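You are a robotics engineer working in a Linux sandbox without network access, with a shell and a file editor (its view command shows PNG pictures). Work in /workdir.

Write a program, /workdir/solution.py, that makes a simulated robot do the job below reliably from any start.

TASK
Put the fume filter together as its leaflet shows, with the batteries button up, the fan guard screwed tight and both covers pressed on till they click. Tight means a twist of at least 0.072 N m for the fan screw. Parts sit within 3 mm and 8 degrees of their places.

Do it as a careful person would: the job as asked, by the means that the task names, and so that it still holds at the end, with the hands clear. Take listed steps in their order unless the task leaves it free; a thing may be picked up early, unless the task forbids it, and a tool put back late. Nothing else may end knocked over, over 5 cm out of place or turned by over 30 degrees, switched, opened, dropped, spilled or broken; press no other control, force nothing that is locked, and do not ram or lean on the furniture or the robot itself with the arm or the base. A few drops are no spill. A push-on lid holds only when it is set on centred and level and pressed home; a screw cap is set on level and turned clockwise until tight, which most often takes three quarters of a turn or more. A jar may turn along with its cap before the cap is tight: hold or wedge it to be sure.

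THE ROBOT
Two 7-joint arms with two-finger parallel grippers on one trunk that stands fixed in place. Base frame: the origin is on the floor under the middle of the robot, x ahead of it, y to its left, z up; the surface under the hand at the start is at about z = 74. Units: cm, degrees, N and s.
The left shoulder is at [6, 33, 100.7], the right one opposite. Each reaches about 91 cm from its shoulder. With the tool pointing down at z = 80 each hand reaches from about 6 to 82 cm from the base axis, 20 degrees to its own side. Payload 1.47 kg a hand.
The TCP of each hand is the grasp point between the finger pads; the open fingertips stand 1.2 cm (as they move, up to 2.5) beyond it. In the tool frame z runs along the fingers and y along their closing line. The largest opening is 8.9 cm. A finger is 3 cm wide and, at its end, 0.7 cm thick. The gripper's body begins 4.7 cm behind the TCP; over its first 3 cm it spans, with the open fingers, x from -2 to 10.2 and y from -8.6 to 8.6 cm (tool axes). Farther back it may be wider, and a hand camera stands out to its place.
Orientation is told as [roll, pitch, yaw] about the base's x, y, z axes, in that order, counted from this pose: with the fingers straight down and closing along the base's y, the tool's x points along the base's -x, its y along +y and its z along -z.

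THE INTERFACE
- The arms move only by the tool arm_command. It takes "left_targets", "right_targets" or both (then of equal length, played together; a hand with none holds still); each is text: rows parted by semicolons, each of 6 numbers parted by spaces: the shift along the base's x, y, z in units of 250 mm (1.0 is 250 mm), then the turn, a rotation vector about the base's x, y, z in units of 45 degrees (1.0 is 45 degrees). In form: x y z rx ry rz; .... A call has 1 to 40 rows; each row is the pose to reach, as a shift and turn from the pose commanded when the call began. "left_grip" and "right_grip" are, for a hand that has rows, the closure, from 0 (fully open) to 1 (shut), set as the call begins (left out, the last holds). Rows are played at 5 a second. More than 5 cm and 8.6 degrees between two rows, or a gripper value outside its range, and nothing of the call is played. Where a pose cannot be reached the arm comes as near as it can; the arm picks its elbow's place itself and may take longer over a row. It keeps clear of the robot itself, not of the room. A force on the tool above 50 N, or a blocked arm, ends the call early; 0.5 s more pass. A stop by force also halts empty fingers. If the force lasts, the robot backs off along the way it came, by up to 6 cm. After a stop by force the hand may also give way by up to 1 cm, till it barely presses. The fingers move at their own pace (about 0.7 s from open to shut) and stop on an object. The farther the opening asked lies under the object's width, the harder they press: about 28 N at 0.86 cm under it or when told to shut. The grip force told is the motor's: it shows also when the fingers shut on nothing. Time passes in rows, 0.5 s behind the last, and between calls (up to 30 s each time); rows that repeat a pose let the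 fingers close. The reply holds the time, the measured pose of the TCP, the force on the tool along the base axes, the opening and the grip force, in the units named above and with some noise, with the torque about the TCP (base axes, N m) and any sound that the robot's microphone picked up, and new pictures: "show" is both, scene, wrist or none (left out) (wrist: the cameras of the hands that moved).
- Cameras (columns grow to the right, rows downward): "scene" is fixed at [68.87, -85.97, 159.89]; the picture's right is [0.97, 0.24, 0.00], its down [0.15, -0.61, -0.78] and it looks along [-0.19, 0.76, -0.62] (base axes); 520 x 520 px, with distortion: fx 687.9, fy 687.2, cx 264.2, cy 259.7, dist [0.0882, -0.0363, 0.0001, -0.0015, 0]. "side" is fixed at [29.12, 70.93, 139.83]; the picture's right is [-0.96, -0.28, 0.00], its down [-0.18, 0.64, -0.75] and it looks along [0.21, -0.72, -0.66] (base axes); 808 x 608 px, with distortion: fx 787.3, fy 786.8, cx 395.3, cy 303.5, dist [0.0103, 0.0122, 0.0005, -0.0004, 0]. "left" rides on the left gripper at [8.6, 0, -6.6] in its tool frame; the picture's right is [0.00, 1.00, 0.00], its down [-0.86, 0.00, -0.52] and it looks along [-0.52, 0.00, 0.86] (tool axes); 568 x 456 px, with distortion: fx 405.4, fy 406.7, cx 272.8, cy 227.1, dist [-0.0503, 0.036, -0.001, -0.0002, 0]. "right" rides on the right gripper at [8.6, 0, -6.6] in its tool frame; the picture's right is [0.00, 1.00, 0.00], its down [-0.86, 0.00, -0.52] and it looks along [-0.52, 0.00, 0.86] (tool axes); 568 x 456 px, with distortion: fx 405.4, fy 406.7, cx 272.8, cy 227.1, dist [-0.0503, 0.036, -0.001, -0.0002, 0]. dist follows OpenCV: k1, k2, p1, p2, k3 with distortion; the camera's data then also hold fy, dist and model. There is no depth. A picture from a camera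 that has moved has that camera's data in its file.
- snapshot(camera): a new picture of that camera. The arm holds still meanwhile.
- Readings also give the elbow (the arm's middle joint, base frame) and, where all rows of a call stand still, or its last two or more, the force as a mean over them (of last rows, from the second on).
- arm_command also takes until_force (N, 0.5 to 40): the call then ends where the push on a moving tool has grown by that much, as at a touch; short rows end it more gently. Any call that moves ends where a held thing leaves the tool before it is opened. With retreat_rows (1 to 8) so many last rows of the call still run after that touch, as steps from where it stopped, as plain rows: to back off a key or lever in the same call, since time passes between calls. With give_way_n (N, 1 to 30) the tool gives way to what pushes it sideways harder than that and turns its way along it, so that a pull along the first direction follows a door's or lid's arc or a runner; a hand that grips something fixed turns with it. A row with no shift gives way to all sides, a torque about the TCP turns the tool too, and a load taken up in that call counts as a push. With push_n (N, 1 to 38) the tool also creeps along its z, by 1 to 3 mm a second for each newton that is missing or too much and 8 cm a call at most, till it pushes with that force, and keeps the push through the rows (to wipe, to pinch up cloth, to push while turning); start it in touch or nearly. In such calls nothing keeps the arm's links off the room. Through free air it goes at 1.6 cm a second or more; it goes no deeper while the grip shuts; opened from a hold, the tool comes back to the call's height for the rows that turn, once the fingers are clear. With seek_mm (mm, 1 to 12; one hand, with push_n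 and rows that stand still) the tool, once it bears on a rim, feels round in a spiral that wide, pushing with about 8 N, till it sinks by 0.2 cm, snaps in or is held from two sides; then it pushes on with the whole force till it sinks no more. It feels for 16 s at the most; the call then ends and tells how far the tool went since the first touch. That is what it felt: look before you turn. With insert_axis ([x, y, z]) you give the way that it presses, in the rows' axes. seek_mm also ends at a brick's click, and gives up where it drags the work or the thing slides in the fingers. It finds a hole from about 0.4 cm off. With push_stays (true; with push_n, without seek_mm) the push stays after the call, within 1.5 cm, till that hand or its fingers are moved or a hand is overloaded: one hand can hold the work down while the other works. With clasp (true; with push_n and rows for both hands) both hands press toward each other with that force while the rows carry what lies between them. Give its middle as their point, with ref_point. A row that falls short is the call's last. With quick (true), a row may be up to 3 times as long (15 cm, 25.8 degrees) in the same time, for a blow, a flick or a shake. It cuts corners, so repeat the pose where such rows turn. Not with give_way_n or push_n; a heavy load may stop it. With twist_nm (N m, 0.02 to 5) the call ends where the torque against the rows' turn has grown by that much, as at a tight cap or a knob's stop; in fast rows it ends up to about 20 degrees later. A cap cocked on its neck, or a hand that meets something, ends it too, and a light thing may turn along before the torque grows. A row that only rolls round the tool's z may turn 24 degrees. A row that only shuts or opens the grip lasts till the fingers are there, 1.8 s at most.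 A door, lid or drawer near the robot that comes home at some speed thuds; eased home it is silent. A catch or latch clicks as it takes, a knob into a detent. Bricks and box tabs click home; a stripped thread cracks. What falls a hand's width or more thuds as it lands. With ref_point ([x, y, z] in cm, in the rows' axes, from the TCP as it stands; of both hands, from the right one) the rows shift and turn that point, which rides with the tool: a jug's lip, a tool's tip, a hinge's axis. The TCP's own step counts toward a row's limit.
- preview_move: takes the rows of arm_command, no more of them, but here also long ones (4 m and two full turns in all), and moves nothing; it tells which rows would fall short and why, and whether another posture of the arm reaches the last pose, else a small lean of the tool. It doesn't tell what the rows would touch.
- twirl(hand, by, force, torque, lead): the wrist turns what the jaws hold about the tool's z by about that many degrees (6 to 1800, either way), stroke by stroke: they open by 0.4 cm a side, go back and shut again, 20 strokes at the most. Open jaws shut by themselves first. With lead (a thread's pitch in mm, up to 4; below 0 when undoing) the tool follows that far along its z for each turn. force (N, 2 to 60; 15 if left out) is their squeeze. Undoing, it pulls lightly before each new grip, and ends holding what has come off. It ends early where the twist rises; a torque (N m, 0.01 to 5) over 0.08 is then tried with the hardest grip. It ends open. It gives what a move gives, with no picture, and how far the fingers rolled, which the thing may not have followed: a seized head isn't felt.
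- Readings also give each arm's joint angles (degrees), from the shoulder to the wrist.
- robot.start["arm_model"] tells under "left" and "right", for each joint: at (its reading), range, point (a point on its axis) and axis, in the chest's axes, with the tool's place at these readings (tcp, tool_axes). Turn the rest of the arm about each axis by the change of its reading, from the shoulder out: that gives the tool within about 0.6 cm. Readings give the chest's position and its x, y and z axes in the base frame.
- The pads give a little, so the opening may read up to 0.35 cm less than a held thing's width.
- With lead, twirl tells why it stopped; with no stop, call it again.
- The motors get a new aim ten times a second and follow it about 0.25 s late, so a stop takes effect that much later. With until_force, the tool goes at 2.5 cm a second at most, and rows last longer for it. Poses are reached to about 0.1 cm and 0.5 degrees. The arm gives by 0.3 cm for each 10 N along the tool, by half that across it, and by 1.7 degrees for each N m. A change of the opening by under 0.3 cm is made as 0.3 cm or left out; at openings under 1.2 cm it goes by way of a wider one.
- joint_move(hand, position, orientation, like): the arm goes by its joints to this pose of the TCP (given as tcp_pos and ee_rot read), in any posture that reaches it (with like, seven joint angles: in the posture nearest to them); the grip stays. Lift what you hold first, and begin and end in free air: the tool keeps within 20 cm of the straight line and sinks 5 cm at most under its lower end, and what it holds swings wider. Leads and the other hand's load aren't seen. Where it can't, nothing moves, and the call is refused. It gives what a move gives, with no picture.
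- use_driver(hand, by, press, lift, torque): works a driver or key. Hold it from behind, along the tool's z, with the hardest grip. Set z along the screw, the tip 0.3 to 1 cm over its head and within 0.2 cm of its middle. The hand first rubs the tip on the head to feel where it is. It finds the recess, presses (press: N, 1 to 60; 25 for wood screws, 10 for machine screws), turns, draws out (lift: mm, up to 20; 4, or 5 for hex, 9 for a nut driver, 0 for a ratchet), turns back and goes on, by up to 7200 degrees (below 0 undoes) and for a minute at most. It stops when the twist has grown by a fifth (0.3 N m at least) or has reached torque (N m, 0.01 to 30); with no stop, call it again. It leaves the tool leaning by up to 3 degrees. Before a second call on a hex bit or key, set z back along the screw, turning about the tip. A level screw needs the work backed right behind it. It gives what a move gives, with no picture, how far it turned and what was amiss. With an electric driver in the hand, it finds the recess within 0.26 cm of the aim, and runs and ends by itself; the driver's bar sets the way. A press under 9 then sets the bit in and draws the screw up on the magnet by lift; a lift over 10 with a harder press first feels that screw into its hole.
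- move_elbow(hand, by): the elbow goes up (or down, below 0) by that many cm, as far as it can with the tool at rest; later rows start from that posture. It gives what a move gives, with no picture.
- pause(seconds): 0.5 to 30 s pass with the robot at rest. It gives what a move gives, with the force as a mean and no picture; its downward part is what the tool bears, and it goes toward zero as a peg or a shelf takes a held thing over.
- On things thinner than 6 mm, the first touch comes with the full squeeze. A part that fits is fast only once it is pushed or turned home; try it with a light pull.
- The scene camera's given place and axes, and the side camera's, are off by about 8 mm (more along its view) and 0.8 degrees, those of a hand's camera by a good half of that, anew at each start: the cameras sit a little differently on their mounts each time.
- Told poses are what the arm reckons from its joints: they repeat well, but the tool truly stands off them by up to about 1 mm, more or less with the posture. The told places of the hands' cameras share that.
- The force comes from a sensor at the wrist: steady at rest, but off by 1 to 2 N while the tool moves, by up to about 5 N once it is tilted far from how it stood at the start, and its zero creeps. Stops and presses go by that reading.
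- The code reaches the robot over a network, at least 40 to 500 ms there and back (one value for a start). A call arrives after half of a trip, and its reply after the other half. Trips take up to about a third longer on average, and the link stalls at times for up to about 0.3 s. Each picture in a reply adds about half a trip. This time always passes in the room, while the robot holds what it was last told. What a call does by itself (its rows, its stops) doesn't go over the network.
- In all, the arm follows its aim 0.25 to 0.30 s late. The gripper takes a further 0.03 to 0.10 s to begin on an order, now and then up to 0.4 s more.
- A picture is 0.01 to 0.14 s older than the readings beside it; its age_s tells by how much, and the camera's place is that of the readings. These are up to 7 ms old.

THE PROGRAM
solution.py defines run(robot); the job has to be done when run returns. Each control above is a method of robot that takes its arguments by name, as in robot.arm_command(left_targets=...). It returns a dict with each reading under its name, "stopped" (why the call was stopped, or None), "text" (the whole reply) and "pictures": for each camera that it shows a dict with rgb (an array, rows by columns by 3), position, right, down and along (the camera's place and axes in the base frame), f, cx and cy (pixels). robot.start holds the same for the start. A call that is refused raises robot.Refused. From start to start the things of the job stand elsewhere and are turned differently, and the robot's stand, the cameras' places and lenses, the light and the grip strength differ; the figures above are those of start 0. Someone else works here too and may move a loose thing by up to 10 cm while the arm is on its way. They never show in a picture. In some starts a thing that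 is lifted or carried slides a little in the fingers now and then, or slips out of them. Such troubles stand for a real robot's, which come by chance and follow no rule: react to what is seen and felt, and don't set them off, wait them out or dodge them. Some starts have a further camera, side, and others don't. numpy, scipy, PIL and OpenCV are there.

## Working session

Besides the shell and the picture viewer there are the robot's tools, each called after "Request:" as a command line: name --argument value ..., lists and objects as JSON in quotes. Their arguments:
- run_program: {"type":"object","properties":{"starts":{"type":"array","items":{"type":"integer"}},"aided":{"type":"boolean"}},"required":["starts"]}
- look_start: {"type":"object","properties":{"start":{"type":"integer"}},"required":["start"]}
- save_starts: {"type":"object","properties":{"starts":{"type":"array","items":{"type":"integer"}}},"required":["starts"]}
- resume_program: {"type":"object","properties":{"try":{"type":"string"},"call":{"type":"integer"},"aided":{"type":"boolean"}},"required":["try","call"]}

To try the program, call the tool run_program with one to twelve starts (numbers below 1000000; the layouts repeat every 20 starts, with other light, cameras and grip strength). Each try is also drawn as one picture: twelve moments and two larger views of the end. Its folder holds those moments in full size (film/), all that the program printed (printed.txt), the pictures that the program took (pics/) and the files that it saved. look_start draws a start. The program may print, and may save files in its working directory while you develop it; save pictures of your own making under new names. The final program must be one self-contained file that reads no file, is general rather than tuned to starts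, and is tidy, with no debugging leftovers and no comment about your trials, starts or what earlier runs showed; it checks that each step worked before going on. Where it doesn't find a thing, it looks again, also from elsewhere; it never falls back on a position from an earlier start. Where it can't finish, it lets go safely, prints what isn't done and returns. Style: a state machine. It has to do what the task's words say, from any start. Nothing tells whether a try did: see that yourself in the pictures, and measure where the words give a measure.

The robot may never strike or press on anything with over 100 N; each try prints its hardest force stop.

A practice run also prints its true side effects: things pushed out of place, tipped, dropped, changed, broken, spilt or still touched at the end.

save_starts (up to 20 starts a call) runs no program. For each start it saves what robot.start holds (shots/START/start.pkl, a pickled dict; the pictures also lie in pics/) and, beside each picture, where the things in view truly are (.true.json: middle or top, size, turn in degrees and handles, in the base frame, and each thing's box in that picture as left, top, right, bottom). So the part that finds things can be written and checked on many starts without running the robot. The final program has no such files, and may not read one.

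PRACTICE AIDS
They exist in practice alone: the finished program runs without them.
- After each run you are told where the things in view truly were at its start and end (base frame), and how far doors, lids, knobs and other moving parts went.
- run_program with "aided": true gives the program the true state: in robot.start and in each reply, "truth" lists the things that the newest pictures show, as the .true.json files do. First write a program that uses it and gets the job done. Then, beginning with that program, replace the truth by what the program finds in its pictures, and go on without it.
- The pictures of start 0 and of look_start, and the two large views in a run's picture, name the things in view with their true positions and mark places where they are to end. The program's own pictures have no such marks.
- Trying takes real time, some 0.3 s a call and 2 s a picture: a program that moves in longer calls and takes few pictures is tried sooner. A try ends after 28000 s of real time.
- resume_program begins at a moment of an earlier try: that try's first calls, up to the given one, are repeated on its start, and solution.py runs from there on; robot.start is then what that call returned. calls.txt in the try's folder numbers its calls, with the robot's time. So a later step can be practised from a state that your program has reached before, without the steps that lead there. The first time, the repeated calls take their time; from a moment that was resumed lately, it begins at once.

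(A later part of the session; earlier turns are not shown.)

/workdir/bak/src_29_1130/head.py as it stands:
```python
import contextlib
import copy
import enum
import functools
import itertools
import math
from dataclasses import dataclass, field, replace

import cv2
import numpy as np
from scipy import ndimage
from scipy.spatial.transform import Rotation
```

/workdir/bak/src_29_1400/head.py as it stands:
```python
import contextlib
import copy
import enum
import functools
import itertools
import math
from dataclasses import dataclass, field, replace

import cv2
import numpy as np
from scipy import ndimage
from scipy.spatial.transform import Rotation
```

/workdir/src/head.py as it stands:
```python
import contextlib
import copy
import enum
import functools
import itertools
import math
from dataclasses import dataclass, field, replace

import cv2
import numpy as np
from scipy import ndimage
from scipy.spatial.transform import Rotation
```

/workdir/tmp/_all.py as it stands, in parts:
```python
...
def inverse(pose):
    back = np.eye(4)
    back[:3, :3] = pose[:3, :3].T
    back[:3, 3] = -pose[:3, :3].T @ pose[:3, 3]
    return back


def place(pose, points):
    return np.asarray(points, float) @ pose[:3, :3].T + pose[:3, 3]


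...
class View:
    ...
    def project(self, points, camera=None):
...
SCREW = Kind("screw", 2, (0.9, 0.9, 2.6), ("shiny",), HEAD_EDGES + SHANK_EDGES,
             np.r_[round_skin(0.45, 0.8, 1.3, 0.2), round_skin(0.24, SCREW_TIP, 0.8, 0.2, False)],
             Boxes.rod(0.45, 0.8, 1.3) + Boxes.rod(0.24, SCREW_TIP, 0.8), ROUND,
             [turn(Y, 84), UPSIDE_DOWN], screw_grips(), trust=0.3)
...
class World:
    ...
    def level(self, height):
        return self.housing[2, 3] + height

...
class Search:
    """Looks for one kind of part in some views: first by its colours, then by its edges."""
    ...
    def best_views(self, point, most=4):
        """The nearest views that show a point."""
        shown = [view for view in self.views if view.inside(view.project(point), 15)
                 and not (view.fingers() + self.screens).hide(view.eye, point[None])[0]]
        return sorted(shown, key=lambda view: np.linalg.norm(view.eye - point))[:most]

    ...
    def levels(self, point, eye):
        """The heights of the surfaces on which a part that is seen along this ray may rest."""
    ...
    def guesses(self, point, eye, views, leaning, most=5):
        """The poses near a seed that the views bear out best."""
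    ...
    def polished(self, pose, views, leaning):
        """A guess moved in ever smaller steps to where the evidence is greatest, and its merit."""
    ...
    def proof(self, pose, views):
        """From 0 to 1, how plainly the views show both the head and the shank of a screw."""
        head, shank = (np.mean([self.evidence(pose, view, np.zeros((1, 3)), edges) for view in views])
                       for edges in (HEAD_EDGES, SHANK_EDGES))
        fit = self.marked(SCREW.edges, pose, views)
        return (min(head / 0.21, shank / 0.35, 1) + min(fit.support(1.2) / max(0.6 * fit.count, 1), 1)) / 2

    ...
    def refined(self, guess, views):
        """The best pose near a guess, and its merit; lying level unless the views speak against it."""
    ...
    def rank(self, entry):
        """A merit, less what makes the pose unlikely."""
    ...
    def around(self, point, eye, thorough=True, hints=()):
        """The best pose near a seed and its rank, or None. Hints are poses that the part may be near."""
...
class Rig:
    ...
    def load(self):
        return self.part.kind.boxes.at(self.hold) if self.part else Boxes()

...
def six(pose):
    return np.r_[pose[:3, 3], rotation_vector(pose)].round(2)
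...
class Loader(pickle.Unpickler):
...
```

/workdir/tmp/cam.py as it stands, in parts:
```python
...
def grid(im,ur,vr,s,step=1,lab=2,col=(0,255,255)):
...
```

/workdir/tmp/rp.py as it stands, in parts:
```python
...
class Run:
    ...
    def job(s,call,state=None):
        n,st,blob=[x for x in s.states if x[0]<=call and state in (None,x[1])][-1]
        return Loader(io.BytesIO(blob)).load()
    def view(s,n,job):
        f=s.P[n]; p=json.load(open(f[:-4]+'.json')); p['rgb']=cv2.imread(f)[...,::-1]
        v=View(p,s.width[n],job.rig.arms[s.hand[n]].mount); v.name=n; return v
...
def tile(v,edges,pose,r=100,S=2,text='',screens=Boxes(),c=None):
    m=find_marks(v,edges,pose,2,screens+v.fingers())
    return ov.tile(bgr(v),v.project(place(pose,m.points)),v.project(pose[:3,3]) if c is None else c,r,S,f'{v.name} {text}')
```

```bash
cd /workdir; cat src/d_things.py; ls runs | tail -14
```

```text
# --------------------------------------------------------------------------- the things
# The housing's frame lies in the middle of its deck, with x toward the fan.

DECK = 78.5            # where the search for the housing begins
BOARD_TOP, TABLE_TOP, COLLAR, GUARD_TOP = -3.6, -4.5, 0.4, 1.73
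FAN_X, SCREW_Y, WELL_X, WELL_Y = 5.5, 2.7, -7.4, 1.2
SLOTS = ((-4.4, 1.08), (-2.5, 1.68), (-0.3, 1.68))
SLOT_LENGTH = 4.68


def housing_edges():
    edges = Edges.rectangle(np.zeros(3), 18.4, 8.0) + Edges.ring(FAN_X * X, 1.99, 1)
    for side in (-1, 1):
        edges += Edges.ring(np.array([FAN_X, side * SCREW_Y, 0]), 0.245, 1)
        edges += Edges.ring(np.array([WELL_X, side * WELL_Y, COLLAR]), 0.935, 1)
    for x, width in SLOTS:
        edges += Edges.rectangle(np.array([x, 0, COLLAR]), width, SLOT_LENGTH, 1)
    return edges


HOUSING_EDGES = housing_edges()
HOUSING_BOXES = Boxes.spanning((-9.2, 9.2, -4, 4, BOARD_TOP, 0), (-5.2, 1.0, -2.6, 2.6, 0, COLLAR),
                               (-8.7, -6.1, -2.45, 2.45, 0, COLLAR),
                               (2.65, 8.35, -2, 2, 0, COLLAR), (4, 7, -3.75, 3.75, 0, COLLAR))
BOARD = (-33, 33, -22, 11)
BOARD_BOXES = Boxes.spanning((*BOARD, TABLE_TOP, BOARD_TOP))
BENCH_BOXES = BOARD_BOXES + Boxes.spanning((-80, 80, -60, 60, -12, TABLE_TOP))
UNSEEN_BOXES = Boxes.spanning(  # whatever else may lie beyond the board's ends
    (-80, BOARD[0] - 4, -30, 20, TABLE_TOP, -0.3), (BOARD[1] + 4, 80, -30, 20, TABLE_TOP, -0.3))
BLOCK_BOXES = Boxes.spanning(  # the wooden blocks that are fixed to the board
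    (-10.05, 10.05, -3.5, -1.5, BOARD_TOP, -2.9), (-10.05, 10.05, 1.5, 3.5, BOARD_TOP, -2.9),
    (-8.7, -6.7, -4.85, 4.85, BOARD_TOP, -2.9), (6.7, 8.7, -4.85, 4.85, BOARD_TOP, -2.9),
    (13.6, 19.4, -9.7, -7.3, BOARD_TOP, -2.3), (25.3, 27.7, -10.7, -8.3, BOARD_TOP, -0.6),
    (-27.7, -27.05, -7.2, -4.8, BOARD_TOP, -2.5), (-25.95, -25.3, -7.2, -4.8, BOARD_TOP, -2.5))
RACK = shift(16.5, -8.5, -2.3)  # the top of the block in whose holes a screw stands upright
RACK_HOLES = np.array([(-1.7, 0, 0), (1.7, 0, 0)])
RACK_EDGES = sum((Edges.ring(hole, 0.295, 1) for hole in RACK_HOLES), Edges.rectangle(0 * Z, 5.8, 2.4)).at(RACK)
STAND_EDGES = (Edges.ring(0 * Z, 0.33, 1) + Edges.rectangle(0 * Z, 2.4, 2.4)).at(shift(26.5, -9.5, -0.6))
LEAFLET_WIDTH, LEAFLET_LENGTH, LEAFLET_SLOPE = 42.0, 30.0, 62.0
LEAFLET_BOXES = Boxes.spanning((-LEAFLET_WIDTH / 2, LEAFLET_WIDTH / 2, 0, LEAFLET_LENGTH, -1.5, 0))


@dataclass(eq=False)
class Grip:
    """A way to hold a part: the tool's pose in its frame, with the fingertips level with the
    point that is gripped; they go from least to most deeper."""
    pose: np.ndarray
    width: float
    least: float
    most: float
    cost: float
    fits: bool = False  # good for fitting the part into its seat

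    @property
    def tilt(self):
        return angle_between(self.pose[:3, 2], -Z)

    def tool(self, depth):
        return self.pose @ shift(z=depth - fingertip(self.width))


def approach(across, tilt, offset=0.0, height=0.0, skew=0.0, lean=0.0):
    """The tool on an upright part: closing along one of its axes, tilted about that axis, turned by
    skew and tilted again by lean. It passes the point at a height on the part's axis by offset."""
    return frame(-Z, across, height * Z) @ turn(Y, -tilt) @ turn(Z, skew) @ turn(Y, -lean) @ shift(-offset)


@dataclass(eq=False)
class Kind:
    name: str
    count: int
    size: tuple
    colours: tuple  # names of Shades, the most telling first
    edges: Edges
    skin: np.ndarray
    boxes: Boxes
    turns: list  # the rotations that leave it the same
    rests: list  # the rotations in which it stays on a level surface, the handiest first
    grips: list
    tell: Edges = Edges()  # the edges that tell its top from its foot
    trust: float = 0.15    # how much its colours count against its edges
    bulk: Boxes = None     # of a hollow part, what nothing can reach into

    @property
    def is_round(self):
        return self.turns is ROUND

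    def hull(self):
        """The points on which it may rest."""
        return self.edges.points[::1 + len(self.edges.points) // 250]

    def resting(self, rest):
        """Its pose over a level surface on which it rests in this rotation."""
        return raised(rest, -place(rest, self.edges.points)[:, 2].min())


UPRIGHT, FLAT, ON_EDGE, UPSIDE_DOWN = np.eye(4), turn(Y, 90), turn(X, 90), turn(X, 180)
ROUND = [turn(Z, yaw) for yaw in range(0, 360, 15)]
HALF_TURN = [UPRIGHT, turn(Z, 180)]
ANY_END = HALF_TURN + [UPSIDE_DOWN, turn(Y, 180)]
HEAD, SCREW_TIP = 1.05, -1.3  # the middle of a screw's head and its tip, along the screw


def block_grips(size, bite, fitting, axes=(0, 1)):
    """Grips of a block, at least bite deep; fitting gives the cost of each axis that may fit it."""
    least, most = bite - size[2] / 2, min(size[2] / 2, 2.4 - size[2] / 2)
    grips = [Grip(approach((X, Y)[axis], 0, offset), size[axis], least, most,
                  fitting.get(axis, 0.5) + abs(offset), axis in fitting)
             for axis in axes for offset in (0, 0.4, -0.4)]
    poses = [(approach((X, Y)[axis], side * tilt, offset), 1 + tilt / 30 + abs(offset))
             for axis in axes for side in (1, -1) for offset in (0, 0.6, -0.6)
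             for tilt in (20, 35, 45, 60, 90, 120, 135, 180)]
    poses += [(approach((X, Y)[axis], 90, skew=skew, lean=lean), 5 + abs(lean) / 30)
              for axis in axes for skew in (90, -90) for lean in (0, 20, -20)]
    for pose, cost in poses:
        _, width, length = np.abs(pose[:3, :3].T) @ size
        grips.append(Grip(pose, width, bite - length / 2, min(0.6, 3.4 - length / 2), cost))
    return grips


def screw_grips():
    """With its head in the pads' corner, a screw goes in one move from lying to upright in the rack;
    from there it is fitted by its head from above. The other grips only move it."""
    grips = [Grip(approach(Y, tilt, -1.17, HEAD), 0.9, 0.15, 0.3, abs(tilt - 30) / 20, True)
             for tilt in (24, 28, 33, 38)]
    grips += [Grip(approach(Y, 0, 0, HEAD), 0.9, 0.2, 0.27, 0, True)]
    slants = [(0, offset) for offset in (0, 0.8, -0.8, 1.25, -1.25)] + [
        (side * lean, side * 1.15) for lean in (12, 24, 40, 56) for side in (1, -1)]
    for (lean, offset), side in itertools.product(slants, (1, -1)):
        cost = 1 + abs(lean) / 20 + abs(offset) / 4
        grips += [Grip(approach(Y, side * 84, offset, HEAD, skew, lean), 0.9, 0.1, 0.47, cost + abs(skew) / 15)
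                  for skew in (0, 20, -20, 40, -40)]
        grips += [Grip(approach(Y, 84, offset, 0, side * 90, lean), 2.6, 0.1, 0.47, cost + 4)]
    return grips


def block(name, count, size, colours, turns, bite, fitting, marks=Edges(), rounding=0.02):
    rests = [UPRIGHT, FLAT, ON_EDGE] + [UPSIDE_DOWN] * (turns is HALF_TURN)
    return Kind(name, count, size, colours, Edges.box(np.subtract(size, rounding)) + marks, box_skin(size),
                Boxes(np.zeros(3), np.eye(3), np.array(size) / 2), turns, rests, block_grips(size, bite, fitting))


def cap(name, size, colours, bite, fitting, marks=Edges()):
    hollow = Edges.rectangle(-size[2] / 2 * Z, size[0] - 0.45, size[1] - 0.45, 1, -Z)
    top = Boxes((size[2] / 2 - 0.22) * Z, np.eye(3), (size[0] / 2, size[1] / 2, 0.22))
    solid = block(name, 1, size, colours, HALF_TURN, bite, fitting, marks, (0.04, 0.04, 0.07))
    return replace(solid, tell=hollow, bulk=top)


def opening_edges(top, *rings):
    """The openings in the top of the fan or its guard."""
    edges = Edges.ring(top * Z, 2.1, 1)
    for radius, dark in rings:
        edges += Edges.ring(top * Z, radius, dark)
    for side in (-1, 1):
        edges += Edges.ring(np.array([0, side * SCREW_Y, top]), 0.305, 1)
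    return edges


BATTERY = Kind("battery", 2, (1.8, 1.8, 5.2), ("green",),
               Edges.cylinder(0.88, -2.55, 2.39) + Edges.ring(2.45 * Z, 0.69),
               round_skin(0.9, -2.6, 2.45, ends=False),
               Boxes.rod(0.88, -2.6, 2.42) + Boxes.spanning((-0.28, 0.28, -0.28, 0.28, 2.3, 2.6)), ROUND,
               [UPRIGHT, FLAT, UPSIDE_DOWN], block_grips((1.8, 1.8, 5.2), 1.0, {1: 0}, (1,)),
               tell=Edges.ring(2.6 * Z, 0.28, rim=True) + Edges.wall(0.28, 2.45, 2.6))
FILTER = block("yellow filter", 1, (1.0, 4.6, 5.2), ("yellow",), ANY_END, 1.0, {0: 0, 1: 0.6})
FILTER.skin = FILTER.skin[(np.abs(FILTER.skin[:, 0, 1:]) > (1.9, 2.2)).any(1)]  # its frame alone is yellow
CARTRIDGE = block("carbon cartridge", 2, (1.6, 4.6, 5.2), ("dark",), ANY_END, 1.0, {1: 0})
FAN = block("fan", 1, (5.0, 6.8, 1.4), ("orange", "dark"), HALF_TURN, 0.6, {0: 0, 1: 0.2}, opening_edges(0.7))
GUARD = cap("fan guard", (5.6, 7.4, 0.9), ("grille",), 0.45, {0: 0, 1: 0.2},
            opening_edges(0.45, (1.73, -1), (1.5, 1), (1.17, -1), (0.95, 1)))
GUARD.skin = round_skin(2.0, -0.45, 0.45)[-12:]  # the grille alone tells it from the table
BLUE_COVER = cap("blue cover", (6.7, 5.7, 2.4), ("blue",), 1.0, {1: 0})
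GREEN_COVER = cap("green cover", (3.1, 5.4, 2.4), ("green",), 1.0, {1: 0})
HEAD_EDGES = Edges.cylinder(0.45, 0.82, 1.28, 0.1)
SHANK_EDGES = (Edges.wall(0.24, -1.2, 0.8, spacing=0.12) + Edges.ring(SCREW_TIP * Z, 0.16, normal=-Z, rim=True)
               + Edges(core=Boxes.rod(0.39, 0.84, 1.26)))
SCREW = Kind("screw", 2, (0.9, 0.9, 2.6), ("shiny",), HEAD_EDGES + SHANK_EDGES,
             np.r_[round_skin(0.45, 0.8, 1.3, 0.2), round_skin(0.24, SCREW_TIP, 0.8, 0.2, False)],
             Boxes.rod(0.45, 0.8, 1.3) + Boxes.rod(0.24, SCREW_TIP, 0.8), ROUND,
             [turn(Y, 84), UPSIDE_DOWN], screw_grips(), trust=0.3)


def driver_edges():
    """The handle is square with round corners, black between a yellow collar and cap; the bit is dark."""
    def body(heights, radii, outs, borders):
        return Edges.skin(np.multiply.outer(radii, outs) + np.multiply.outer(heights, Z)[:, None], borders)

    outs = compass(36)
    square = outs / (np.abs(outs) ** 2.8).sum(1, keepdims=True) ** (1 / 2.8) * (0.96, 1.02, 1)
    handle = body([-0.25, 0.05, 0.3, 0.77, 1.0, 1.25, 1.5, 1.8, 2.1, 2.4, 2.7, 3.0, 3.3, 3.6,
                   3.95, 4.25, 4.45, 4.6, 4.69, 4.74],
                  [1.24, 1.34, 1.31, 1.25, 1.32, 1.41, 1.47, 1.54, 1.57, 1.59, 1.59, 1.59, 1.59, 1.6,
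                   1.61, 1.53, 1.34, 1.07, 0.58, 0.02], square, {3: 1, 14: -1})
    shaft = body(np.r_[-4.6, np.arange(-4.35, -0.3, 0.27)], [0.1] + [0.28] * 5 + [0.26] * 10, outs, {5: -1})
    return (handle + shaft + Edges.ring(-0.25 * Z, 1.3, normal=-Z, rim=True)
            + Edges(core=Boxes.rod(1.05, -0.2, 4.4) + Boxes.rod(1.33, 1.9, 4.1)))


DRIVER_TIP = -4.75
DRIVER = Kind("screwdriver", 1, (3.1, 3.3, 9.5), ("yellow", "dark"), driver_edges(),
              np.r_[round_skin(1.6, 1.3, 4.6, 0.6), round_skin(1.3, -0.25, 1.3, 0.6, False)],
              Boxes.rod(1.7, 1.4, 4.75) + Boxes.rod(1.35, -0.3, 1.4) + Boxes.rod(0.3, DRIVER_TIP, -0.3),
              [UPRIGHT], [turn(axis, 88) for axis in (Y, X, -Y, -X)],
              [Grip(approach(across, tilt, 0, 2.9), 3.3, 1.0 - abs(tilt) / 60,
                    2.2 - abs(tilt) / 40, abs(tilt) / 20, abs(tilt) < 90)
               for across in (X, Y, -X, -Y) for tilt in (0, 30, -30, 45, -45, 60, -60, 90, -90)])
KINDS = (DRIVER, FAN, BLUE_COVER, GREEN_COVER, GUARD, BATTERY, CARTRIDGE, FILTER, SCREW)  # as searched for
STAND = shift(26.5, -9.5, BOARD_TOP - DRIVER_TIP)


@dataclass(eq=False)
class Part:
    kind: Kind
    pose: np.ndarray
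    fitted: bool = False

    @property
    def boxes(self):
        return self.kind.boxes.at(self.pose)


@dataclass(eq=False)
class Step:
    """A part goes into its seat, which is given in the housing's frame."""
    kind: Kind
    seat: np.ndarray
    entry: float                  # how far over its seat the part meets the rim
    slack: float                  # how far over the place of letting go it counts as inside
    fall: float = 0.0             # how far over its seat it is let go
    floor: float = COLLAR + 0.05  # the height that the fingers stay over
    holder: Edges = None          # the block that has the seat, unless the housing has it
    part: Part = None             # the part, once it is in the seat
    tight: bool = False           # of a screw
    presses: int = 0              # how often the part was pressed on from above


def leaflet_steps():
    blocks = [(BATTERY, WELL_X, side * WELL_Y) for side in (1, -1)]
    blocks += [(kind, x, 0) for kind, (x, _) in zip((FILTER, CARTRIDGE, CARTRIDGE), SLOTS)]
    return ([Step(kind, shift(x, y, -0.6), 3.6, 2.8) for kind, x, y in blocks]
            + [Step(FAN, shift(FAN_X, 0, 0.7), 0.4, 0.17), Step(GUARD, shift(FAN_X, 0, 1.28), 0.57, 0.17)]
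            + [Step(SCREW, shift(FAN_X, side * SCREW_Y, 1.2), GUARD_TOP + 0.1, 0.3) for side in (1, -1)]
            + [Step(DRIVER, STAND, 3.0, 1.0, holder=STAND_EDGES),
               Step(BLUE_COVER, shift(-2.1, 0, 1.2), 2.0, 0.22), Step(GREEN_COVER, shift(WELL_X, 0, 1.2), 1.85, 0.22)])


RACK_STEPS = [Step(SCREW, RACK @ shift(*hole), 1.3, 0.3, 0.55, BOARD_TOP, RACK_EDGES) for hole in RACK_HOLES]


043_start32
044_start32
045_start39
045_start41
045_start45
045_start54
046_start43
046_start46
046_start49
046_start51
046_start52
046_start56
046_start57
046_start58
```

```bash
cd /workdir/tmp; ./lg 046_start49 0 420 n | cut -c1-170 | grep -v -E "^(hole|housing|hold|aimed|lowered|at take|sight)" | grep -v -E "== (TAKE|FIT|CHECK|PLAN)" | head -120; cat rp.py | head -60
```

```text
== CALIBRATE @0 battery setbacks=0 cpu=0 wall=0
== SURVEY @32 battery setbacks=0 cpu=7 wall=64
driver [26.51 -9.49 1.16 -0.15 -0.67 9.84] 0.45349344912265294
found fan [ 14.72 -19.3 -2.9 -0.1 -0.03 -90.27] 0.68
found blue cover [ -5.15 -20.29 -2.43 -0.1 -0.06 -120.35] 0.74
found green cover [-28.69 -19.2 -2.43 0.03 0.12 144.8 ] 0.84
found fan guard [ 32.16 2.56 -3.18 -0.02 0.11 102.29] 0.94
inspect fan guard (([ 32.15 2.52 -3.19 -0.01 0.1 102.27]) (0.94))
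found battery [-19.49 10.12 -1.05 -0.03 0.09 86.75] 0.75
inspect battery (([-19.5 10.12 -1.04 -0.02 0.09 94.87]) (0.73))
found battery [ -2.28 -9.6 -1.04 -0.09 0.02 -31.03] 0.58
found carbon cartridge [-19.6 -7.59 -0.99 0.01 0.12 128.5 ] 0.7
found carbon cartridge [ -21.1 -17.68 -1. -0.1 -0.05 -117.82] 0.78
found yellow filter [-26.48 -5.98 -1. -0.08 0.05 0.32] 0.66
in rack? [(([14.82 -8.48 -2.31]) (0.35)) (([18.2 -8.46 -2.3 ]) (0.3))]
found screw [ 15.39 -5.06 -3.24 -111.5 16.67 123.9 ] 0.52
in rack? [(([14.79 -8.46 -2.28]) (0.17)) (([18.19 -8.47 -2.28]) (0.17))]
inspect screw (([ 8.31 -16.98 -3.24 21.63 82. -24.17]) (0.83))
in rack? [(([14.8 -8.49 -2.3 ]) (0.19)) (([18.2 -8.52 -2.3 ]) (0.22))]
inspect screw (([ 15.25 -5.25 -3.24 -112.06 15.75 124.52]) (0.61))
in rack? [(([14.79 -8.49 -2.29]) (0.18)) (([18.19 -8.49 -2.29]) (0.16))]
inspect screw (([ 8.32 -16.95 -3.24 20.35 82.23 -22.75]) (0.87))
in rack? [(([14.82 -8.48 -2.31]) (0.35)) (([18.2 -8.46 -2.3 ]) (0.3))]
found screw [14.82 -8.48 -2.31 0. 0. 0. ] 0.35
in rack? [(([14.78 -8.48 -2.29]) (0.19)) (([18.18 -8.47 -2.29]) (0.19))]
inspect screw (([ 8.27 -17.03 -3.24 23.63 81.6 -26.39]) (0.92))
in rack? [(([14.81 -8.48 -2.29]) (0.24)) (([18.22 -8.5 -2.3 ]) (0.23))]
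inspect screw (([ 15.28 -5.25 -3.24 -111.64 16.44 124.06]) (0.94))
in rack? [(([14.77 -8.48 -2.29]) (0.18)) (([18.17 -8.48 -2.29]) (0.19))]
inspect screw (([ 8.24 -17.08 -3.24 20.35 82.23 -22.75]) (0.81))
in rack? [(([14.82 -8.48 -2.31]) (0.35)) (([18.2 -8.46 -2.3 ]) (0.3))]
found screw [14.82 -8.48 -2.31 0. 0. 0. ] 0.35
in rack? [(([14.8 -8.47 -2.28]) (0.18)) (([18.2 -8.47 -2.28]) (0.19))]
inspect screw (([ 8.21 -17.16 -3.24 23.81 81.56 -26.6 ]) (1.04))
in rack? [(([14.85 -8.48 -2.29]) (0.24)) (([18.26 -8.49 -2.3 ]) (0.22))]
inspect screw (([ 15.46 -5. -3.24 -110.94 17.58 123.28]) (0.84))
in rack? [(([14.8 -8.48 -2.28]) (0.16)) (([18.2 -8.48 -2.28]) (0.18))]
inspect screw (([ 8.2 -17.17 -3.24 23.27 81.67 -25.99]) (0.75))
plan battery right FIT tilt 0 w 1.8 3.6 cost 1.03 [-2.28 -9.6 -1.04 -0.07 0.07 28.97] [-7.4 1.2 -0.6 0. -0. 30. ]
seated? [-0.05 -0.02 0.08 0.38 -0.61 -0.04] 0.61
plan battery left FIT tilt 0 w 1.8 3.6 cost 1.19 [-19.5 10.12 -1.04 0.04 0.11 154.87] [ -7.4 -1.2 -0.6 0. 0. -90. ]
slid? 0.75 0.71
sought [-0.05 0. -0.07 -0.98 -0.39 0.19] : it sank and bears again or is held from two sides; the commanded pose is now the measured one
seated? [ 0.02 0.04 -0.04 0.24 0.65 0.02] 0.62
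plan yellow filter left FIT tilt 0 w 4.6 6.4 cost 2.04 [-26.48 -5.98 -1. -0.08 0.05 0.32] [-4.4 -0. -0.6 0. 0. 0. ]
sought [-0.09 0.04 0. 0.05 0.2 0.25] : it sank and bears again or is held from two sides; the commanded pose is now the measured one
seated? [-0.04 0.03 0.06 -0.01 0.71 0.28] 0.75
plan carbon cartridge left FIT tilt 0 w 4.6 6.4 cost 1.59 [-19.6 -7.59 -0.99 -0.1 0.01 -51.5 ] [-2.5 0. -0.6 0. 0. 0. ]
slid? 0.86 0.85
sought [-0.08 -0.05 -0.01 0.11 -0.13 1.09] : it sank and bears again or is held from two sides; the commanded pose is now the measured one
seated? [-0.03 0.02 0.01 -0.32 0.78 0.25] 0.69
plan carbon cartridge right FIT tilt 0 w 4.6 6.4 cost 1.61 [-21.1 -17.68 -1. -0.05 0.08 62.18] [-0.3 0. -0.6 0. 0. 0. ]
slid? 0.86 0.86
seated? [-0.08 -0.04 -0.01 0.28 0.75 0.2 ] 0.78
plan fan left FIT tilt 0 w 5.0 6.8 cost 1.23 [ 14.72 -19.3 -2.9 -0.1 -0.03 -90.27] [ 5.5 0. 0.7 0. 0. 180. ]
slid? 0.79 0.78
sought [ 0.07 0.13 -0.1 -0.14 0.23 -0.25]
seated? [ 0.07 -0.02 -0.02 0.44 0.09 -0.12] 0.69
plan fan guard right FIT tilt 0 w 5.6 7.4 cost 1.33 [ 32.15 2.52 -3.19 -0.01 0.1 102.27] [ 5.5 0. 1.28 -0. 0. 180. ]
slid? 0.78 0.79
sought [-0.14 -0.11 0.01 -0.15 -0.67 0.63]
seated? [ 0.01 -0.03 -0.03 0.25 0.26 0.49] 0.71
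== SURVEY @333 screw setbacks=0 cpu=145 wall=980
in rack? [(([14.78 -8.38 -2.3 ]) (0.22)) (([18.19 -8.37 -2.3 ]) (0.27))]
found screw [ 15.34 -4.92 -3.24 -113.13 13.94 125.72] 0.85
in rack? [(([14.76 -8.35 -2.28]) (0.16)) (([18.16 -8.35 -2.28]) (0.17))]
inspect screw (([ 15.35 -4.89 -3.24 -111.89 16.03 124.34]) (0.37))
in rack? [(([14.78 -8.38 -2.3 ]) (0.22)) (([18.19 -8.37 -2.3 ]) (0.27))]
found screw [-26.54 -5.67 -3.24 -60.74 67.45 67.4 ] 0.8
in rack? []
inspect screw (([-40.14 -5.09 -3.53 0.53 48.19 -1.4 ]) (0.54))
in rack? []
inspect screw (([-33.09 -17.11 -2.96 -55.09 39.9 97.35]) (0.56))
in rack? []
inspect screw (([-27.57 -6.25 -2.14 71.95 59.92 -80.06]) (0.57))
in rack? [(([14.78 -8.38 -2.3 ]) (0.22)) (([18.19 -8.37 -2.3 ]) (0.27))]
found screw [ 8.14 -17.14 -3.08 13.22 69.39 -18.96] 0.55
in rack? [(([14.75 -8.41 -2.3 ]) (0.2)) (([18.15 -8.41 -2.3 ]) (0.21))]
inspect screw (([ 15.13 -5.14 -3.24 -111.75 16.25 124.18]) (0.65))
in rack? [(([14.75 -8.34 -2.3 ]) (0.18)) (([18.15 -8.33 -2.3 ]) (0.18))]
inspect screw (([ 15.32 -4.88 -3.24 -112.58 14.87 125.11]) (0.55))
in rack? [(([14.78 -8.38 -2.3 ]) (0.22)) (([18.19 -8.37 -2.3 ]) (0.27))]
found screw [ 8.14 -17.14 -3.08 13.22 69.39 -18.96] 0.55
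in rack? [(([14.77 -8.38 -2.3 ]) (0.16)) (([18.17 -8.38 -2.3 ]) (0.19))]
inspect screw (([ 13.17 -5.67 -1.9 39.54 16.88 -128.86]) (0.51))
"""replay helpers: states and views of a run"""
import sys,re; sys.path.insert(0,'/workdir/tmp')
from lib import *
import _all, ov
class Run:
    def __init__(s,name):
        s.name=name; s.P=ov.pics(name); s.lines=open(f'/workdir/runs/{name}/log.txt').read().splitlines()
        s.width={}; w={'r':OPEN,'l':OPEN}; s.hand={}
        for l in s.lines:
            m=re.match(r'  #(\d+) t=\S+ (\w) .* w=([\d.]+)',l)
            if m: w[m.group(2)]=float(m.group(3))
            m=re.match(r'  #(\d+) look (\w+)',l)
            if m: s.width[int(m.group(1))]=w[m.group(2)[0]]; s.hand[int(m.group(1))]=m.group(2)
        s.states=[]
        with open(f'/workdir/runs/{name}/states.pkl','rb') as f:
            while True:
                try: s.states.append(pickle.load(f))
                except EOFError: break
    def job(s,call,state=None):
        n,st,blob=[x for x in s.states if x[0]<=call and state in (None,x[1])][-1]
        return Loader(io.BytesIO(blob)).load()
    def view(s,n,job):
        f=s.P[n]; p=json.load(open(f[:-4]+'.json')); p['rgb']=cv2.imread(f)[...,::-1]
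        v=View(p,s.width[n],job.rig.arms[s.hand[n]].mount); v.name=n; return v
    def looks(s,a,b): return [n for n in sorted(s.P) if a<=n<=b]
    def spans(s,state):
        return [(x[0],y[0]) for x,y in zip(s.states,s.states[1:]) if x[1]==state]
    def noted(s,prefix):
        out=[];n=0
        for l in s.lines:
            m=re.match(r'  #(\d+)',l)
            if m: n=int(m.group(1))
            if l.startswith(prefix): out.append((n,l))
        return out
def tile(v,edges,pose,r=100,S=2,text='',screens=Boxes(),c=None):
    m=find_marks(v,edges,pose,2,screens+v.fingers())
    return ov.tile(bgr(v),v.project(place(pose,m.points)),v.project(pose[:3,3]) if c is None else c,r,S,f'{v.name} {text}')
```

```bash
cd /workdir/tmp; ./lg 046_start49 33 130 | cut -c1-60 | grep -E "look|inspect screw|found screw" | tr '\n' ' ' | sed 's/ look right/r/g; s/ look left/l/g; s/  */ /g' | cut -c1-1800; echo; cat lib.py | head -40; cat ov.py | head -40
```

```text
 #34l #36l #38l #40l #42l #44l #47r #49r #51r #53r #55r #57r #59r #62r #65r #67r #70l #73l #76l #78l found screw [ 15.39 -5.06 -3.24 -111.5 16.67 123.9 ] 0.52 #80l #82l #84l #87l inspect screw (([ 8.31 -16.98 -3.24 21.63 82. -24.17]) (0.83 #89l #91l #93l #96l inspect screw (([ 15.25 -5.25 -3.24 -112.06 15.75 124.52]) ( #98l #100l #102l #105l inspect screw (([ 8.32 -16.95 -3.24 20.35 82.23 -22.75]) (0. found screw [14.82 -8.48 -2.31 0. 0. 0. ] 0.35 #107l #109l #111l #114l inspect screw (([ 8.27 -17.03 -3.24 23.63 81.6 -26.39]) (0.9 #116l #118l #120l #123l inspect screw (([ 15.28 -5.25 -3.24 -111.64 16.44 124.06]) ( #125l #127l #129l 

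import glob,sys,pickle,json,os
_src=''.join(open(f).read() for f in ['/workdir/src/head.py']+sorted(glob.glob('/workdir/src/[a-z]_*.py')))
_src+=open('/workdir/tmp/dev.py').read()+'\ndef note(*a): VERBOSE[0] and print(*a)\ndef show(*a): pass\nVERBOSE=[False]\n'
open('/workdir/tmp/_all.py','w').write(_src)
from _all import *
from mont import mont
np.set_printoptions(precision=3,suppress=True,linewidth=200)
def tool_of(r,h):
    T=shift(*r[h+'_tcp_pos']); T[:3,:3]=Rotation.from_euler('xyz',r[h+'_ee_rot'],degrees=True).as_matrix()@DOWN[:3,:3]; return T
def bgr(v): return np.ascontiguousarray(v.rgb[...,::-1]).astype(np.uint8)
def load_views(run,mounts=None,width=OPEN):
    mounts=mounts if mounts is not None else {h:Mount() for h in HANDS}
    out=[]
    for f in sorted(glob.glob(f'/workdir/runs/{run}/pics/*.png'),key=lambda f:(int(os.path.basename(f).split('_')[0]),f)):
        n,h=os.path.basename(f)[:-4].split('_')
        if h not in HANDS or int(n)==0: continue
        p=json.load(open(f[:-4]+'.json')); p['rgb']=cv2.imread(f)[...,::-1]
        v=View(p,width,mounts[h]); v.hand=h; v.name=f'{n}{h[0]}'; out.append(v)
    return out
SHORT={'blue cartridge cover':'blue cover','carbon cartridge':'carbon','fan guard':'guard','fan screw':'screw','filter fan':'fan','fume filter housing':'H','fume filter parts board':'B','green battery':'battery','green battery cover':'green cover','stubby screwdriver':'driver','yellow dust filter':'yellow','fume filter leaflet':'L'}
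def truth(start):
    T={}
    for f in glob.glob(f'/workdir/shots/{start%20}/pics/*.true.json'):
        for t in json.load(open(f))['things']:
            if t['name'] in SHORT: T[(t['name'],tuple(t['centre']))]=dict(t,kind=SHORT[t['name']])
    return list(T.values())
def calibrated(run):
    cal=pickle.load(open('/workdir/tmp/cal2.pkl','rb'))
    return load_views(run,{h:Mount(*cal[run,h][:2]) for h in HANDS}),{h:cal[run,h][2] for h in HANDS}
def draw(v,edges,pose,im=None,S=1,col=(0,0,255),screens=Boxes()):
    im=cv2.resize(bgr(v),None,fx=S,fy=S,interpolation=cv2.INTER_CUBIC) if im is None else im
    m=find_marks(v,edges,pose,2,screens)
    for q in (v.project(place(pose,m.points))+.5)*S-.5: cv2.circle(im,tuple((q*16).astype(int)),12,col,-1,16,4)
    return im
def crop(im,c,r):
    return cv2.getRectSubPix(im,(2*r,2*r),(float(c[0]),float(c[1])))
def gamma(im,g=.7): return (255*(im/255.)**g).astype(np.uint8)
KIND={'driver':DRIVER,'battery':BATTERY,'yellow':FILTER,'carbon':CARTRIDGE,'fan':FAN,'guard':GUARD,'blue cover':BLUE_COVER,'green cover':GREEN_COVER,'screw':SCREW}
def world_of(st,rng=np.random.default_rng(0)):
    T=truth(st); w=World(); H=[t for t in T if t['kind']=='H'][0]['centre']
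"""ov.py run calls(a-b or a,b) [labels] [radius] [scale]: overlay crops"""
import sys,pickle,glob,cv2,numpy as np
def items(run):
    with open(f'/workdir/runs/{run}/shown.pkl','rb') as f:
        while True:
            try: yield pickle.load(f)
            except EOFError: return
def pics(run):
    import re,os
    looks=[int(m.group(1)) for l in open(f'/workdir/runs/{run}/log.txt') for m in [re.match(r'  #(\d+) look',l)] if m]
    files=sorted((f for f in glob.glob(f'/workdir/runs/{run}/pics/*.png') if not os.path.basename(f).startswith('000_')),key=lambda f:int(os.path.basename(f).split('_')[0]))
    return dict(zip(looks,files[-len(looks):]))
def tile(im,pts,c,r,S,text):
    c=np.round(c if c is not None else (284,260)).astype(int); c=np.clip(c,r,np.array(im.shape[1::-1])-r)
    a=cv2.resize(im[c[1]-r:c[1]+r,c[0]-r:c[0]+r],None,fx=S,fy=S,interpolation=cv2.INTER_CUBIC); a=(255*(a/255.)**.75).astype(np.uint8)
    for q in (pts-(c-r)+.5)*S-.5: cv2.circle(a,tuple((q*16).astype(int)),12,(0,0,255),-1,16,4)
    cv2.putText(a,text,(3,14),0,.45,(0,255,255),1,16); return a
def grid(T,out='/workdir/tmp/m.png',W=1300):
    n=max(1,min(len(T),W//T[0].shape[1])); T=T+[np.zeros_like(T[0])]*(-len(T)%n)
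    cv2.imwrite(out,np.vstack([np.hstack(T[i:i+n]) for i in range(0,len(T),n)]))
if __name__=='__main__':
    T=[]; r=int(sys.argv[1]); S=float(sys.argv[2])
    for spec in sys.argv[3:]:
        run,calls,*lab=spec.split(':'); P=pics(run)
        want=set()
        for c in calls.split(','): a,*b=map(int,c.split('-')); want|=set(range(a,(b or [a])[0]+1))
        seen=set()
        for n,label,pts,c,*_ in items(run):
            if n in want and (not lab or label in lab[0].split(',')): T.append(tile(cv2.imread(P[n]),pts,c,r,S,f'{run[9:]} {n} {label}')); seen.add(n)
        if not lab or 'raw' in lab[0]: T+=[tile(cv2.imread(P[n]),np.zeros((0,2)),None,r,S,f'{run[9:]} {n}') for n in sorted(want) if n in P and n not in seen]
    grid(T)
```

```bash
cd /workdir/tmp; cat > s_a.py <<'E'
from rp import *
R=Run('046_start49'); job=R.job(333,'SURVEY'); w=job.world
job0=R.job(140,'PLAN') if 0 else None
st=[x for x in R.states if x[1]=='PLAN'][0]; job=Loader(io.BytesIO(st[2])).load(); w=job.world
print([ (p.kind.name) for p in w.parts])
T=[]
for calls,pt in (((80,82,84,87),(15.39,-5.06,-3.24)),((89,91,93,96),(8.3,-17,-3.24))):
    views=[R.view(n,job) for n in calls]; P=place(w.housing,np.array(pt))
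    S=Search(w,SCREW,views)
    bv=S.best_views(P); print([v.name for v in bv], S.levels(P,views[0].eye)-w.level(0))
    gs=S.guesses(P,views[0].eye,bv[:3],False)
    for g in gs:
        pose,m=S.polished(g,bv,False); r=S.refined(g,bv)
        print(six(inverse(w.housing)@g),six(inverse(w.housing)@pose),round(m,2),round(S.proof(pose,bv),2),'->',round(r[1],2),round(S.rank(r),2))
    f=S.around(P,views[0].eye); print('around',six(inverse(w.housing)@f[0]),f[1])
    T+=[tile(v,SCREW.edges,f[0],60,2.5,c=v.project(P)) for v in views]
ov.grid(T)
E
OMP_NUM_THREADS=1 timeout 300 python3 s_a.py
```

```text
['screwdriver', 'fan', 'blue cover', 'green cover', 'fan guard', 'battery', 'battery', 'carbon cartridge', 'carbon cartridge', 'yellow filter']
[80, 82, 87, 84] [-3.602 -3.592 -2.302]
[  15.39   -5.05   -3.26 -109.81   19.37  122.03] [  15.41   -5.03   -3.26 -113.7    12.96  126.36] 0.73 0.77 -> 0.49 0.49
[  15.39   -5.05   -3.25 -109.81   19.37  122.03] [  15.39   -5.03   -3.25 -113.57   13.19  126.21] 0.73 0.79 -> 0.31 0.31
[  15.39   -5.05   -3.26 -115.32   10.09  128.16] [  15.41   -5.03   -3.26 -113.7    12.96  126.36] 0.73 0.77 -> 0.49 0.49
[  15.39   -5.05   -3.25 -115.32   10.09  128.16] [  15.39   -5.03   -3.25 -113.57   13.19  126.21] 0.73 0.79 -> 0.31 0.31
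[  15.39   -5.05   -3.25 -104.01   27.88  115.56] [  15.35   -5.02   -3.25 -110.24   18.7   122.5 ] 0.71 0.78 -> 0.42 0.42
around [  15.35   -5.     -3.24 -111.64   16.44  124.06] 0.4909336302111127
[89, 96, 91, 93] [-3.622 -3.612]
[  8.18 -17.23  -3.26  14.51  83.12 -16.26] [  8.2  -17.19  -3.26  17.43  82.71 -19.5 ] 0.71 0.81 -> 0.44 0.44
[  8.18 -17.24  -3.25  14.51  83.12 -16.26] [  8.18 -17.21  -3.25  18.16  82.6  -20.32] 0.71 0.82 -> 0.38 0.38
[  8.18 -17.23  -3.26  21.81  81.96 -24.37] [  8.2  -17.19  -3.26  17.43  82.71 -19.5 ] 0.71 0.81 -> 0.44 0.44
[  8.18 -17.24  -3.25  21.81  81.96 -24.37] [  8.18 -17.21  -3.25  18.16  82.6  -20.32] 0.71 0.82 -> 0.38 0.38
[  8.18 -17.24  -3.25  29.08  80.34 -32.45] [  8.18 -17.24  -3.25  23.27  81.67 -25.99] 0.66 0.83 -> 0.36 0.36
around [  8.21 -17.21  -3.24  18.34  82.57 -20.52] 0.46105816205281286
```

View /workdir/tmp/m.png

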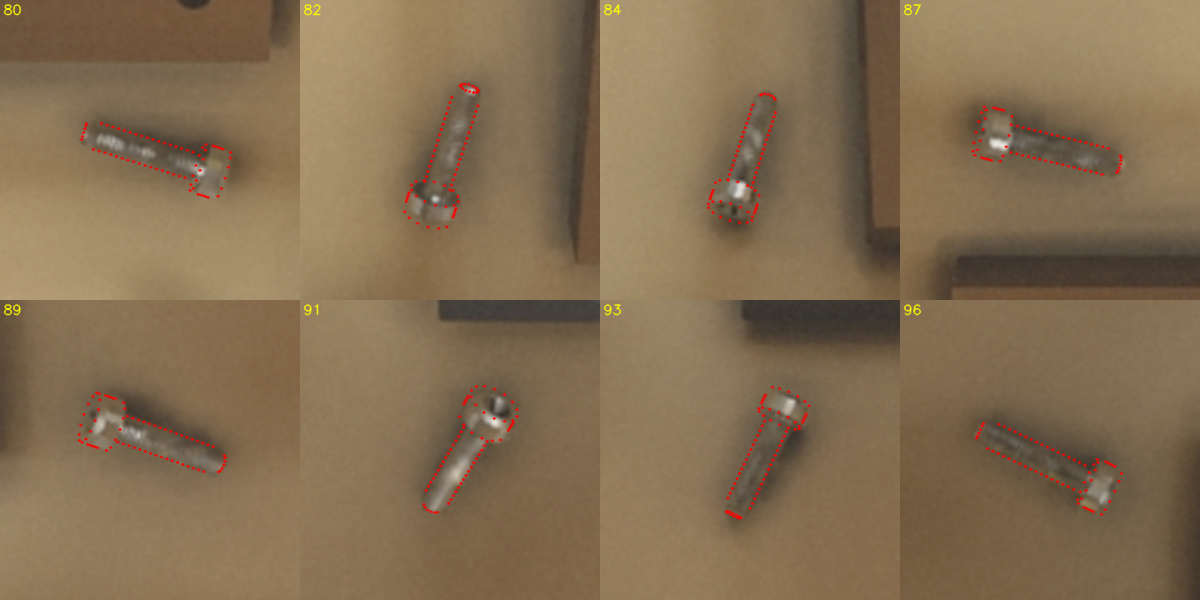

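```bash
cd /workdir/tmp; for r in $(ls ../runs); do if [ -f ../runs/$r/states.pkl ] && [ -d ../runs/$r/pics ]; then n=$(grep -c "^inspect screw" ../runs/$r/log.txt); t=$([ -f ../runs/$r/truth.pkl ] && echo T); echo -n "$r:$n$t "; fi; done; echo; df -h /workdir | tail -1; sed -n 1,200p ../src/c_vision.py
```

```text
028_start25:0 029_start25:0 030_start25:0 031_start22:3 031_start23:3 031_start26:2 031_start27:3 032_start28:7 032_start29:9 032_start30:29 032_start31:3 032_start32:17 032_start35:5 032_start37:3 032_start38:2 035_start29:39T 035_start32:3T 035_start37:10T 035_start38:5T 042_start32:22T 044_start32:7T 045_start39:6T 045_start41:3T 045_start45:3T 045_start54:12T 046_start43:6T 046_start46:3T 046_start49:33T 046_start51:7T 046_start52:3T 046_start56:4T 046_start57:4T 046_start58:4T 
/dev/vda        252G  3.8G   78G   5% /
# --------------------------------------------------------------------------- pictures and edges

@dataclass
class Mount:
    """How a hand's camera, fingers and base stand off their told poses, and the camera's cast."""
    camera: np.ndarray = field(default_factory=lambda: np.eye(4))
    tool: np.ndarray = field(default_factory=lambda: np.eye(4))
    base: np.ndarray = field(default_factory=lambda: np.eye(4))
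    white: np.ndarray = field(default_factory=lambda: np.zeros(2))


def ramp(values, none, full):
    return np.clip((values - none) / (full - none), 0, 1)


class View:
    """One picture of a hand camera, with where it was taken."""

    def __init__(self, picture, width, mount):
        self.width, self.mount, self.shades = width, mount, None
        self.rgb = picture["rgb"].astype(np.float32)
        self.soft = cv2.GaussianBlur(self.rgb, (0, 0), 1.0)
        self.told = frame(picture["along"], picture["down"], picture["position"])
        self.focal = np.array([picture["f"], picture.get("fy", picture["f"])])
        self.centre = np.array([picture["cx"], picture["cy"]])
        self.dist = np.array(picture.get("dist", np.zeros(5)), float)
        self.size = np.array(self.rgb.shape[1::-1])

    @property
    def pose(self):
        return self.mount.base @ self.told @ self.mount.camera

    @property
    def tool(self):
        return self.mount.base @ self.told @ inverse(LENS) @ self.mount.tool

    @property
    def eye(self):
        return self.pose[:3, 3]

    def project(self, points, camera=None):
        local = place(inverse(self.pose if camera is None else camera), points)
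        flat = np.clip(local[..., :2] / np.maximum(local[..., 2:], 0.5), -1.5, 1.5)
        x, y = flat[..., 0], flat[..., 1]
        k1, k2, p1, p2, k3 = self.dist
        r2 = x * x + y * y
        radial = 1 + r2 * (k1 + r2 * (k2 + r2 * k3))
        bent = np.stack([x * radial + 2 * p1 * x * y + p2 * (r2 + 2 * x * x),
                         y * radial + 2 * p2 * x * y + p1 * (r2 + 2 * y * y)], -1)
        return bent * self.focal + self.centre

    def rays(self, pixels):
        matrix = np.array([[self.focal[0], 0, self.centre[0]],
                           [0, self.focal[1], self.centre[1]], [0, 0, 1]])
        flat = cv2.undistortPoints(np.reshape(pixels, (-1, 1, 2)).astype(float), matrix, self.dist)
        return unit(np.c_[flat[:, 0], np.ones(len(flat))]) @ self.pose[:3, :3].T

    def on_level(self, pixels, height):
        """Where the pixels' rays meet a level plane."""
        rays = self.rays(pixels)
        return self.eye + rays * (height - self.eye[2]) / np.minimum(rays[:, 2:], -0.05)

    def sample(self, pixels, image=None):
        pixels = pixels.astype(np.float32)
        return cv2.remap(self.rgb if image is None else image, pixels[..., 0], pixels[..., 1],
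                         cv2.INTER_LINEAR, borderMode=cv2.BORDER_REPLICATE)

    def inside(self, pixels, border=4):
        return ((pixels > border) & (pixels < self.size - 1 - border)).all(-1)

    def fingers(self, margin=0.2):
        width = round(self.width + 0.2, 2)  # their inner faces are known better than the rest
        inner, tip = width / 2, fingertip(width)
        links = Boxes.spanning(*((-1.6, 1.6, side * inner, side * (inner + 2), tip - 6, tip - 3.5)
                                 for side in (-1, 1)))
        return (finger_boxes(width) + links).grown(margin).at(self.tool)

    def as_from(self, other):
        """This picture as if it were taken from another's place: true for what the hand holds."""
        twin = copy.copy(self)
        twin.told = other.told
        return twin

    def opened(self):
        """This picture as if the fingers stood wider: the sides of what they hold then count as in sight."""
        twin = copy.copy(self)
        twin.width += 0.8
        return twin

    def outline(self, boxes):
        """A mask of the pixels that the boxes cover."""
        mask = np.zeros(self.rgb.shape[:2], np.uint8)
        for corners in self.project(boxes.corners()):
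            cv2.fillConvexPoly(mask, cv2.convexHull(np.round(corners).astype(np.int32)), 1)
        return mask

    def free(self):
        """A mask of the pixels that the hand's own fingers leave free."""
        return 1 - self.outline(self.fingers())

    @property
    def tint(self):
        """How much greener and how much bluer than red each pixel is."""
        logs = np.log(self.soft + 4)
        return logs[..., 1:] - logs[..., :1]

    def slopes(self):
        """For each of eight directions, how clearly the picture changes along it, from -1 to 1."""
        logs = np.log(self.soft + 20)
        across, down = (cv2.Sobel(logs, -1, dx, 1 - dx, scale=0.125) for dx in (1, 0))
        steep = np.array([np.sqrt(((x * across + y * down) ** 2).mean(2))
                          for x, y, _ in compass(16)[:8].astype(np.float32)])
        steep *= (steep / (steep.max(0) + 1e-6)) ** 6
        clear = np.array([cv2.GaussianBlur(layer / (layer + 0.02), (0, 0), 1.2) for layer in steep])
        return (clear - 0.6 * clear.mean(0)).astype(np.float16)

    def ground(self):
        """The rays of every fourth pixel, as a picture."""
        columns, rows = np.meshgrid(*(np.arange(1.5, end, 4) for end in self.size))
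        return self.rays(np.stack([columns, rows], -1)).reshape(*rows.shape, 3)

    def covered(self, boxes):
        """A coarse mask of the pixels that boxes cover, however far these reach out of the picture."""
        hidden = boxes.hide(self.eye, self.eye + 200 * self.ground.reshape(-1, 3))
        return cv2.resize(hidden.reshape(self.ground.shape[:2]).astype(np.float32), self.size) > 0.5


class Edges:
    """Points on edges: each with the edge's way, the normals of the two faces that meet
    there, and the way to its darker side (zero where either side may be darker).
    Between the facets of a round wall an edge shows only as part of the outline.
    The core is a part of the body that may hide some of its own edges."""

    def __init__(self, rows=(), core=None):
        self.rows, self.core = np.reshape(rows, (-1, 5, 3)).astype(float), core
        self.points, self.ways, self.first, self.second, self.dark = self.rows.swapaxes(0, 1)

    def __add__(self, other):
        return Edges(np.r_[self.rows, other.rows], self.core or other.core)

    def at(self, pose):
        rows = self.rows @ pose[:3, :3].T
        rows[:, 0] += pose[:3, 3]
        return Edges(rows, self.core and self.core.at(pose))

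    def facing(self, eye):
        """Which of the edges the body itself leaves in sight."""
        sight = unit(eye - self.points)
        first, second = (self.first * sight).sum(1), (self.second * sight).sum(1)
        bend = 1 - (self.first * self.second).sum(1)
        shown = np.where((bend > 1e-6) & (bend < 0.2), first * second < 0, np.maximum(first, second) > 0.08)
        shown &= np.abs((self.ways * sight).sum(1)) < 0.97
        if self.core:
            shown[shown] = ~self.core.hide(eye, self.points[shown])
        return shown

    @classmethod
    def line(cls, start, end, first, second, dark=(0, 0, 0), spacing=0.25):
        way = np.subtract(end, start)
        length = np.linalg.norm(way)
        inset = min(0.15 / length, 0.3)
        steps = np.linspace(inset, 1 - inset, max(2, round(length / spacing)))
        return cls([(start + step * way, way / length, first, second, dark) for step in steps])

    @classmethod
    def ring(cls, middle, radius, dark=0.0, normal=Z, rim=False):
        """A level circle; dark is 1 where its inside is darker, -1 where its outside is."""
        return cls([(middle + radius * out, np.cross(Z, out), normal, out if rim else normal,
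                     -dark * out) for out in compass(max(14, round(radius * 25)))])

    @classmethod
    def wall(cls, radius, low, high, dark=0.0, spacing=0.25):
        """A round wall about the z axis, dark as for a ring."""
        outs, edges = compass(36), cls()
        for one, two in zip(outs, np.roll(outs, 1, 0)):
            out = unit(one + two)
            edges += cls.line(radius * out + low * Z, radius * out + high * Z, one, two,
                              -dark * out, spacing)
        return edges

    @classmethod
    def cylinder(cls, radius, low, high, spacing=0.25):
        return (cls.wall(radius, low, high, spacing=spacing) + cls.ring(high * Z, radius, rim=True)
                + cls.ring(low * Z, radius, normal=-Z, rim=True))

    @classmethod
    def skin(cls, loops, borders):
        """A smooth body through loops of points, which run anticlockwise and from below.
        borders gives the darker side for the loops at which its colour changes."""
        along, upward = np.roll(loops, -1, 1) - loops, np.diff(loops, axis=0)
        faces, none = unit(np.cross(along[:-1] + along[1:], upward)), np.zeros_like(upward)
        middles, along = loops + along / 2, unit(along)
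        hoops = np.stack([middles[1:-1], along[1:-1], faces[1:], faces[:-1], none[1:]], 2)
        edges = (cls(np.stack([loops[:-1] + upward / 2, unit(upward), faces, np.roll(faces, 1, 1), none], 2))
                 + cls(hoops[(faces[1:] * faces[:-1]).sum(2) < 0.9995]))
        for k, dark in borders.items():
            edges += cls(np.stack([middles[k], along[k], faces[k], faces[k], dark * upward[k]], 1))
```

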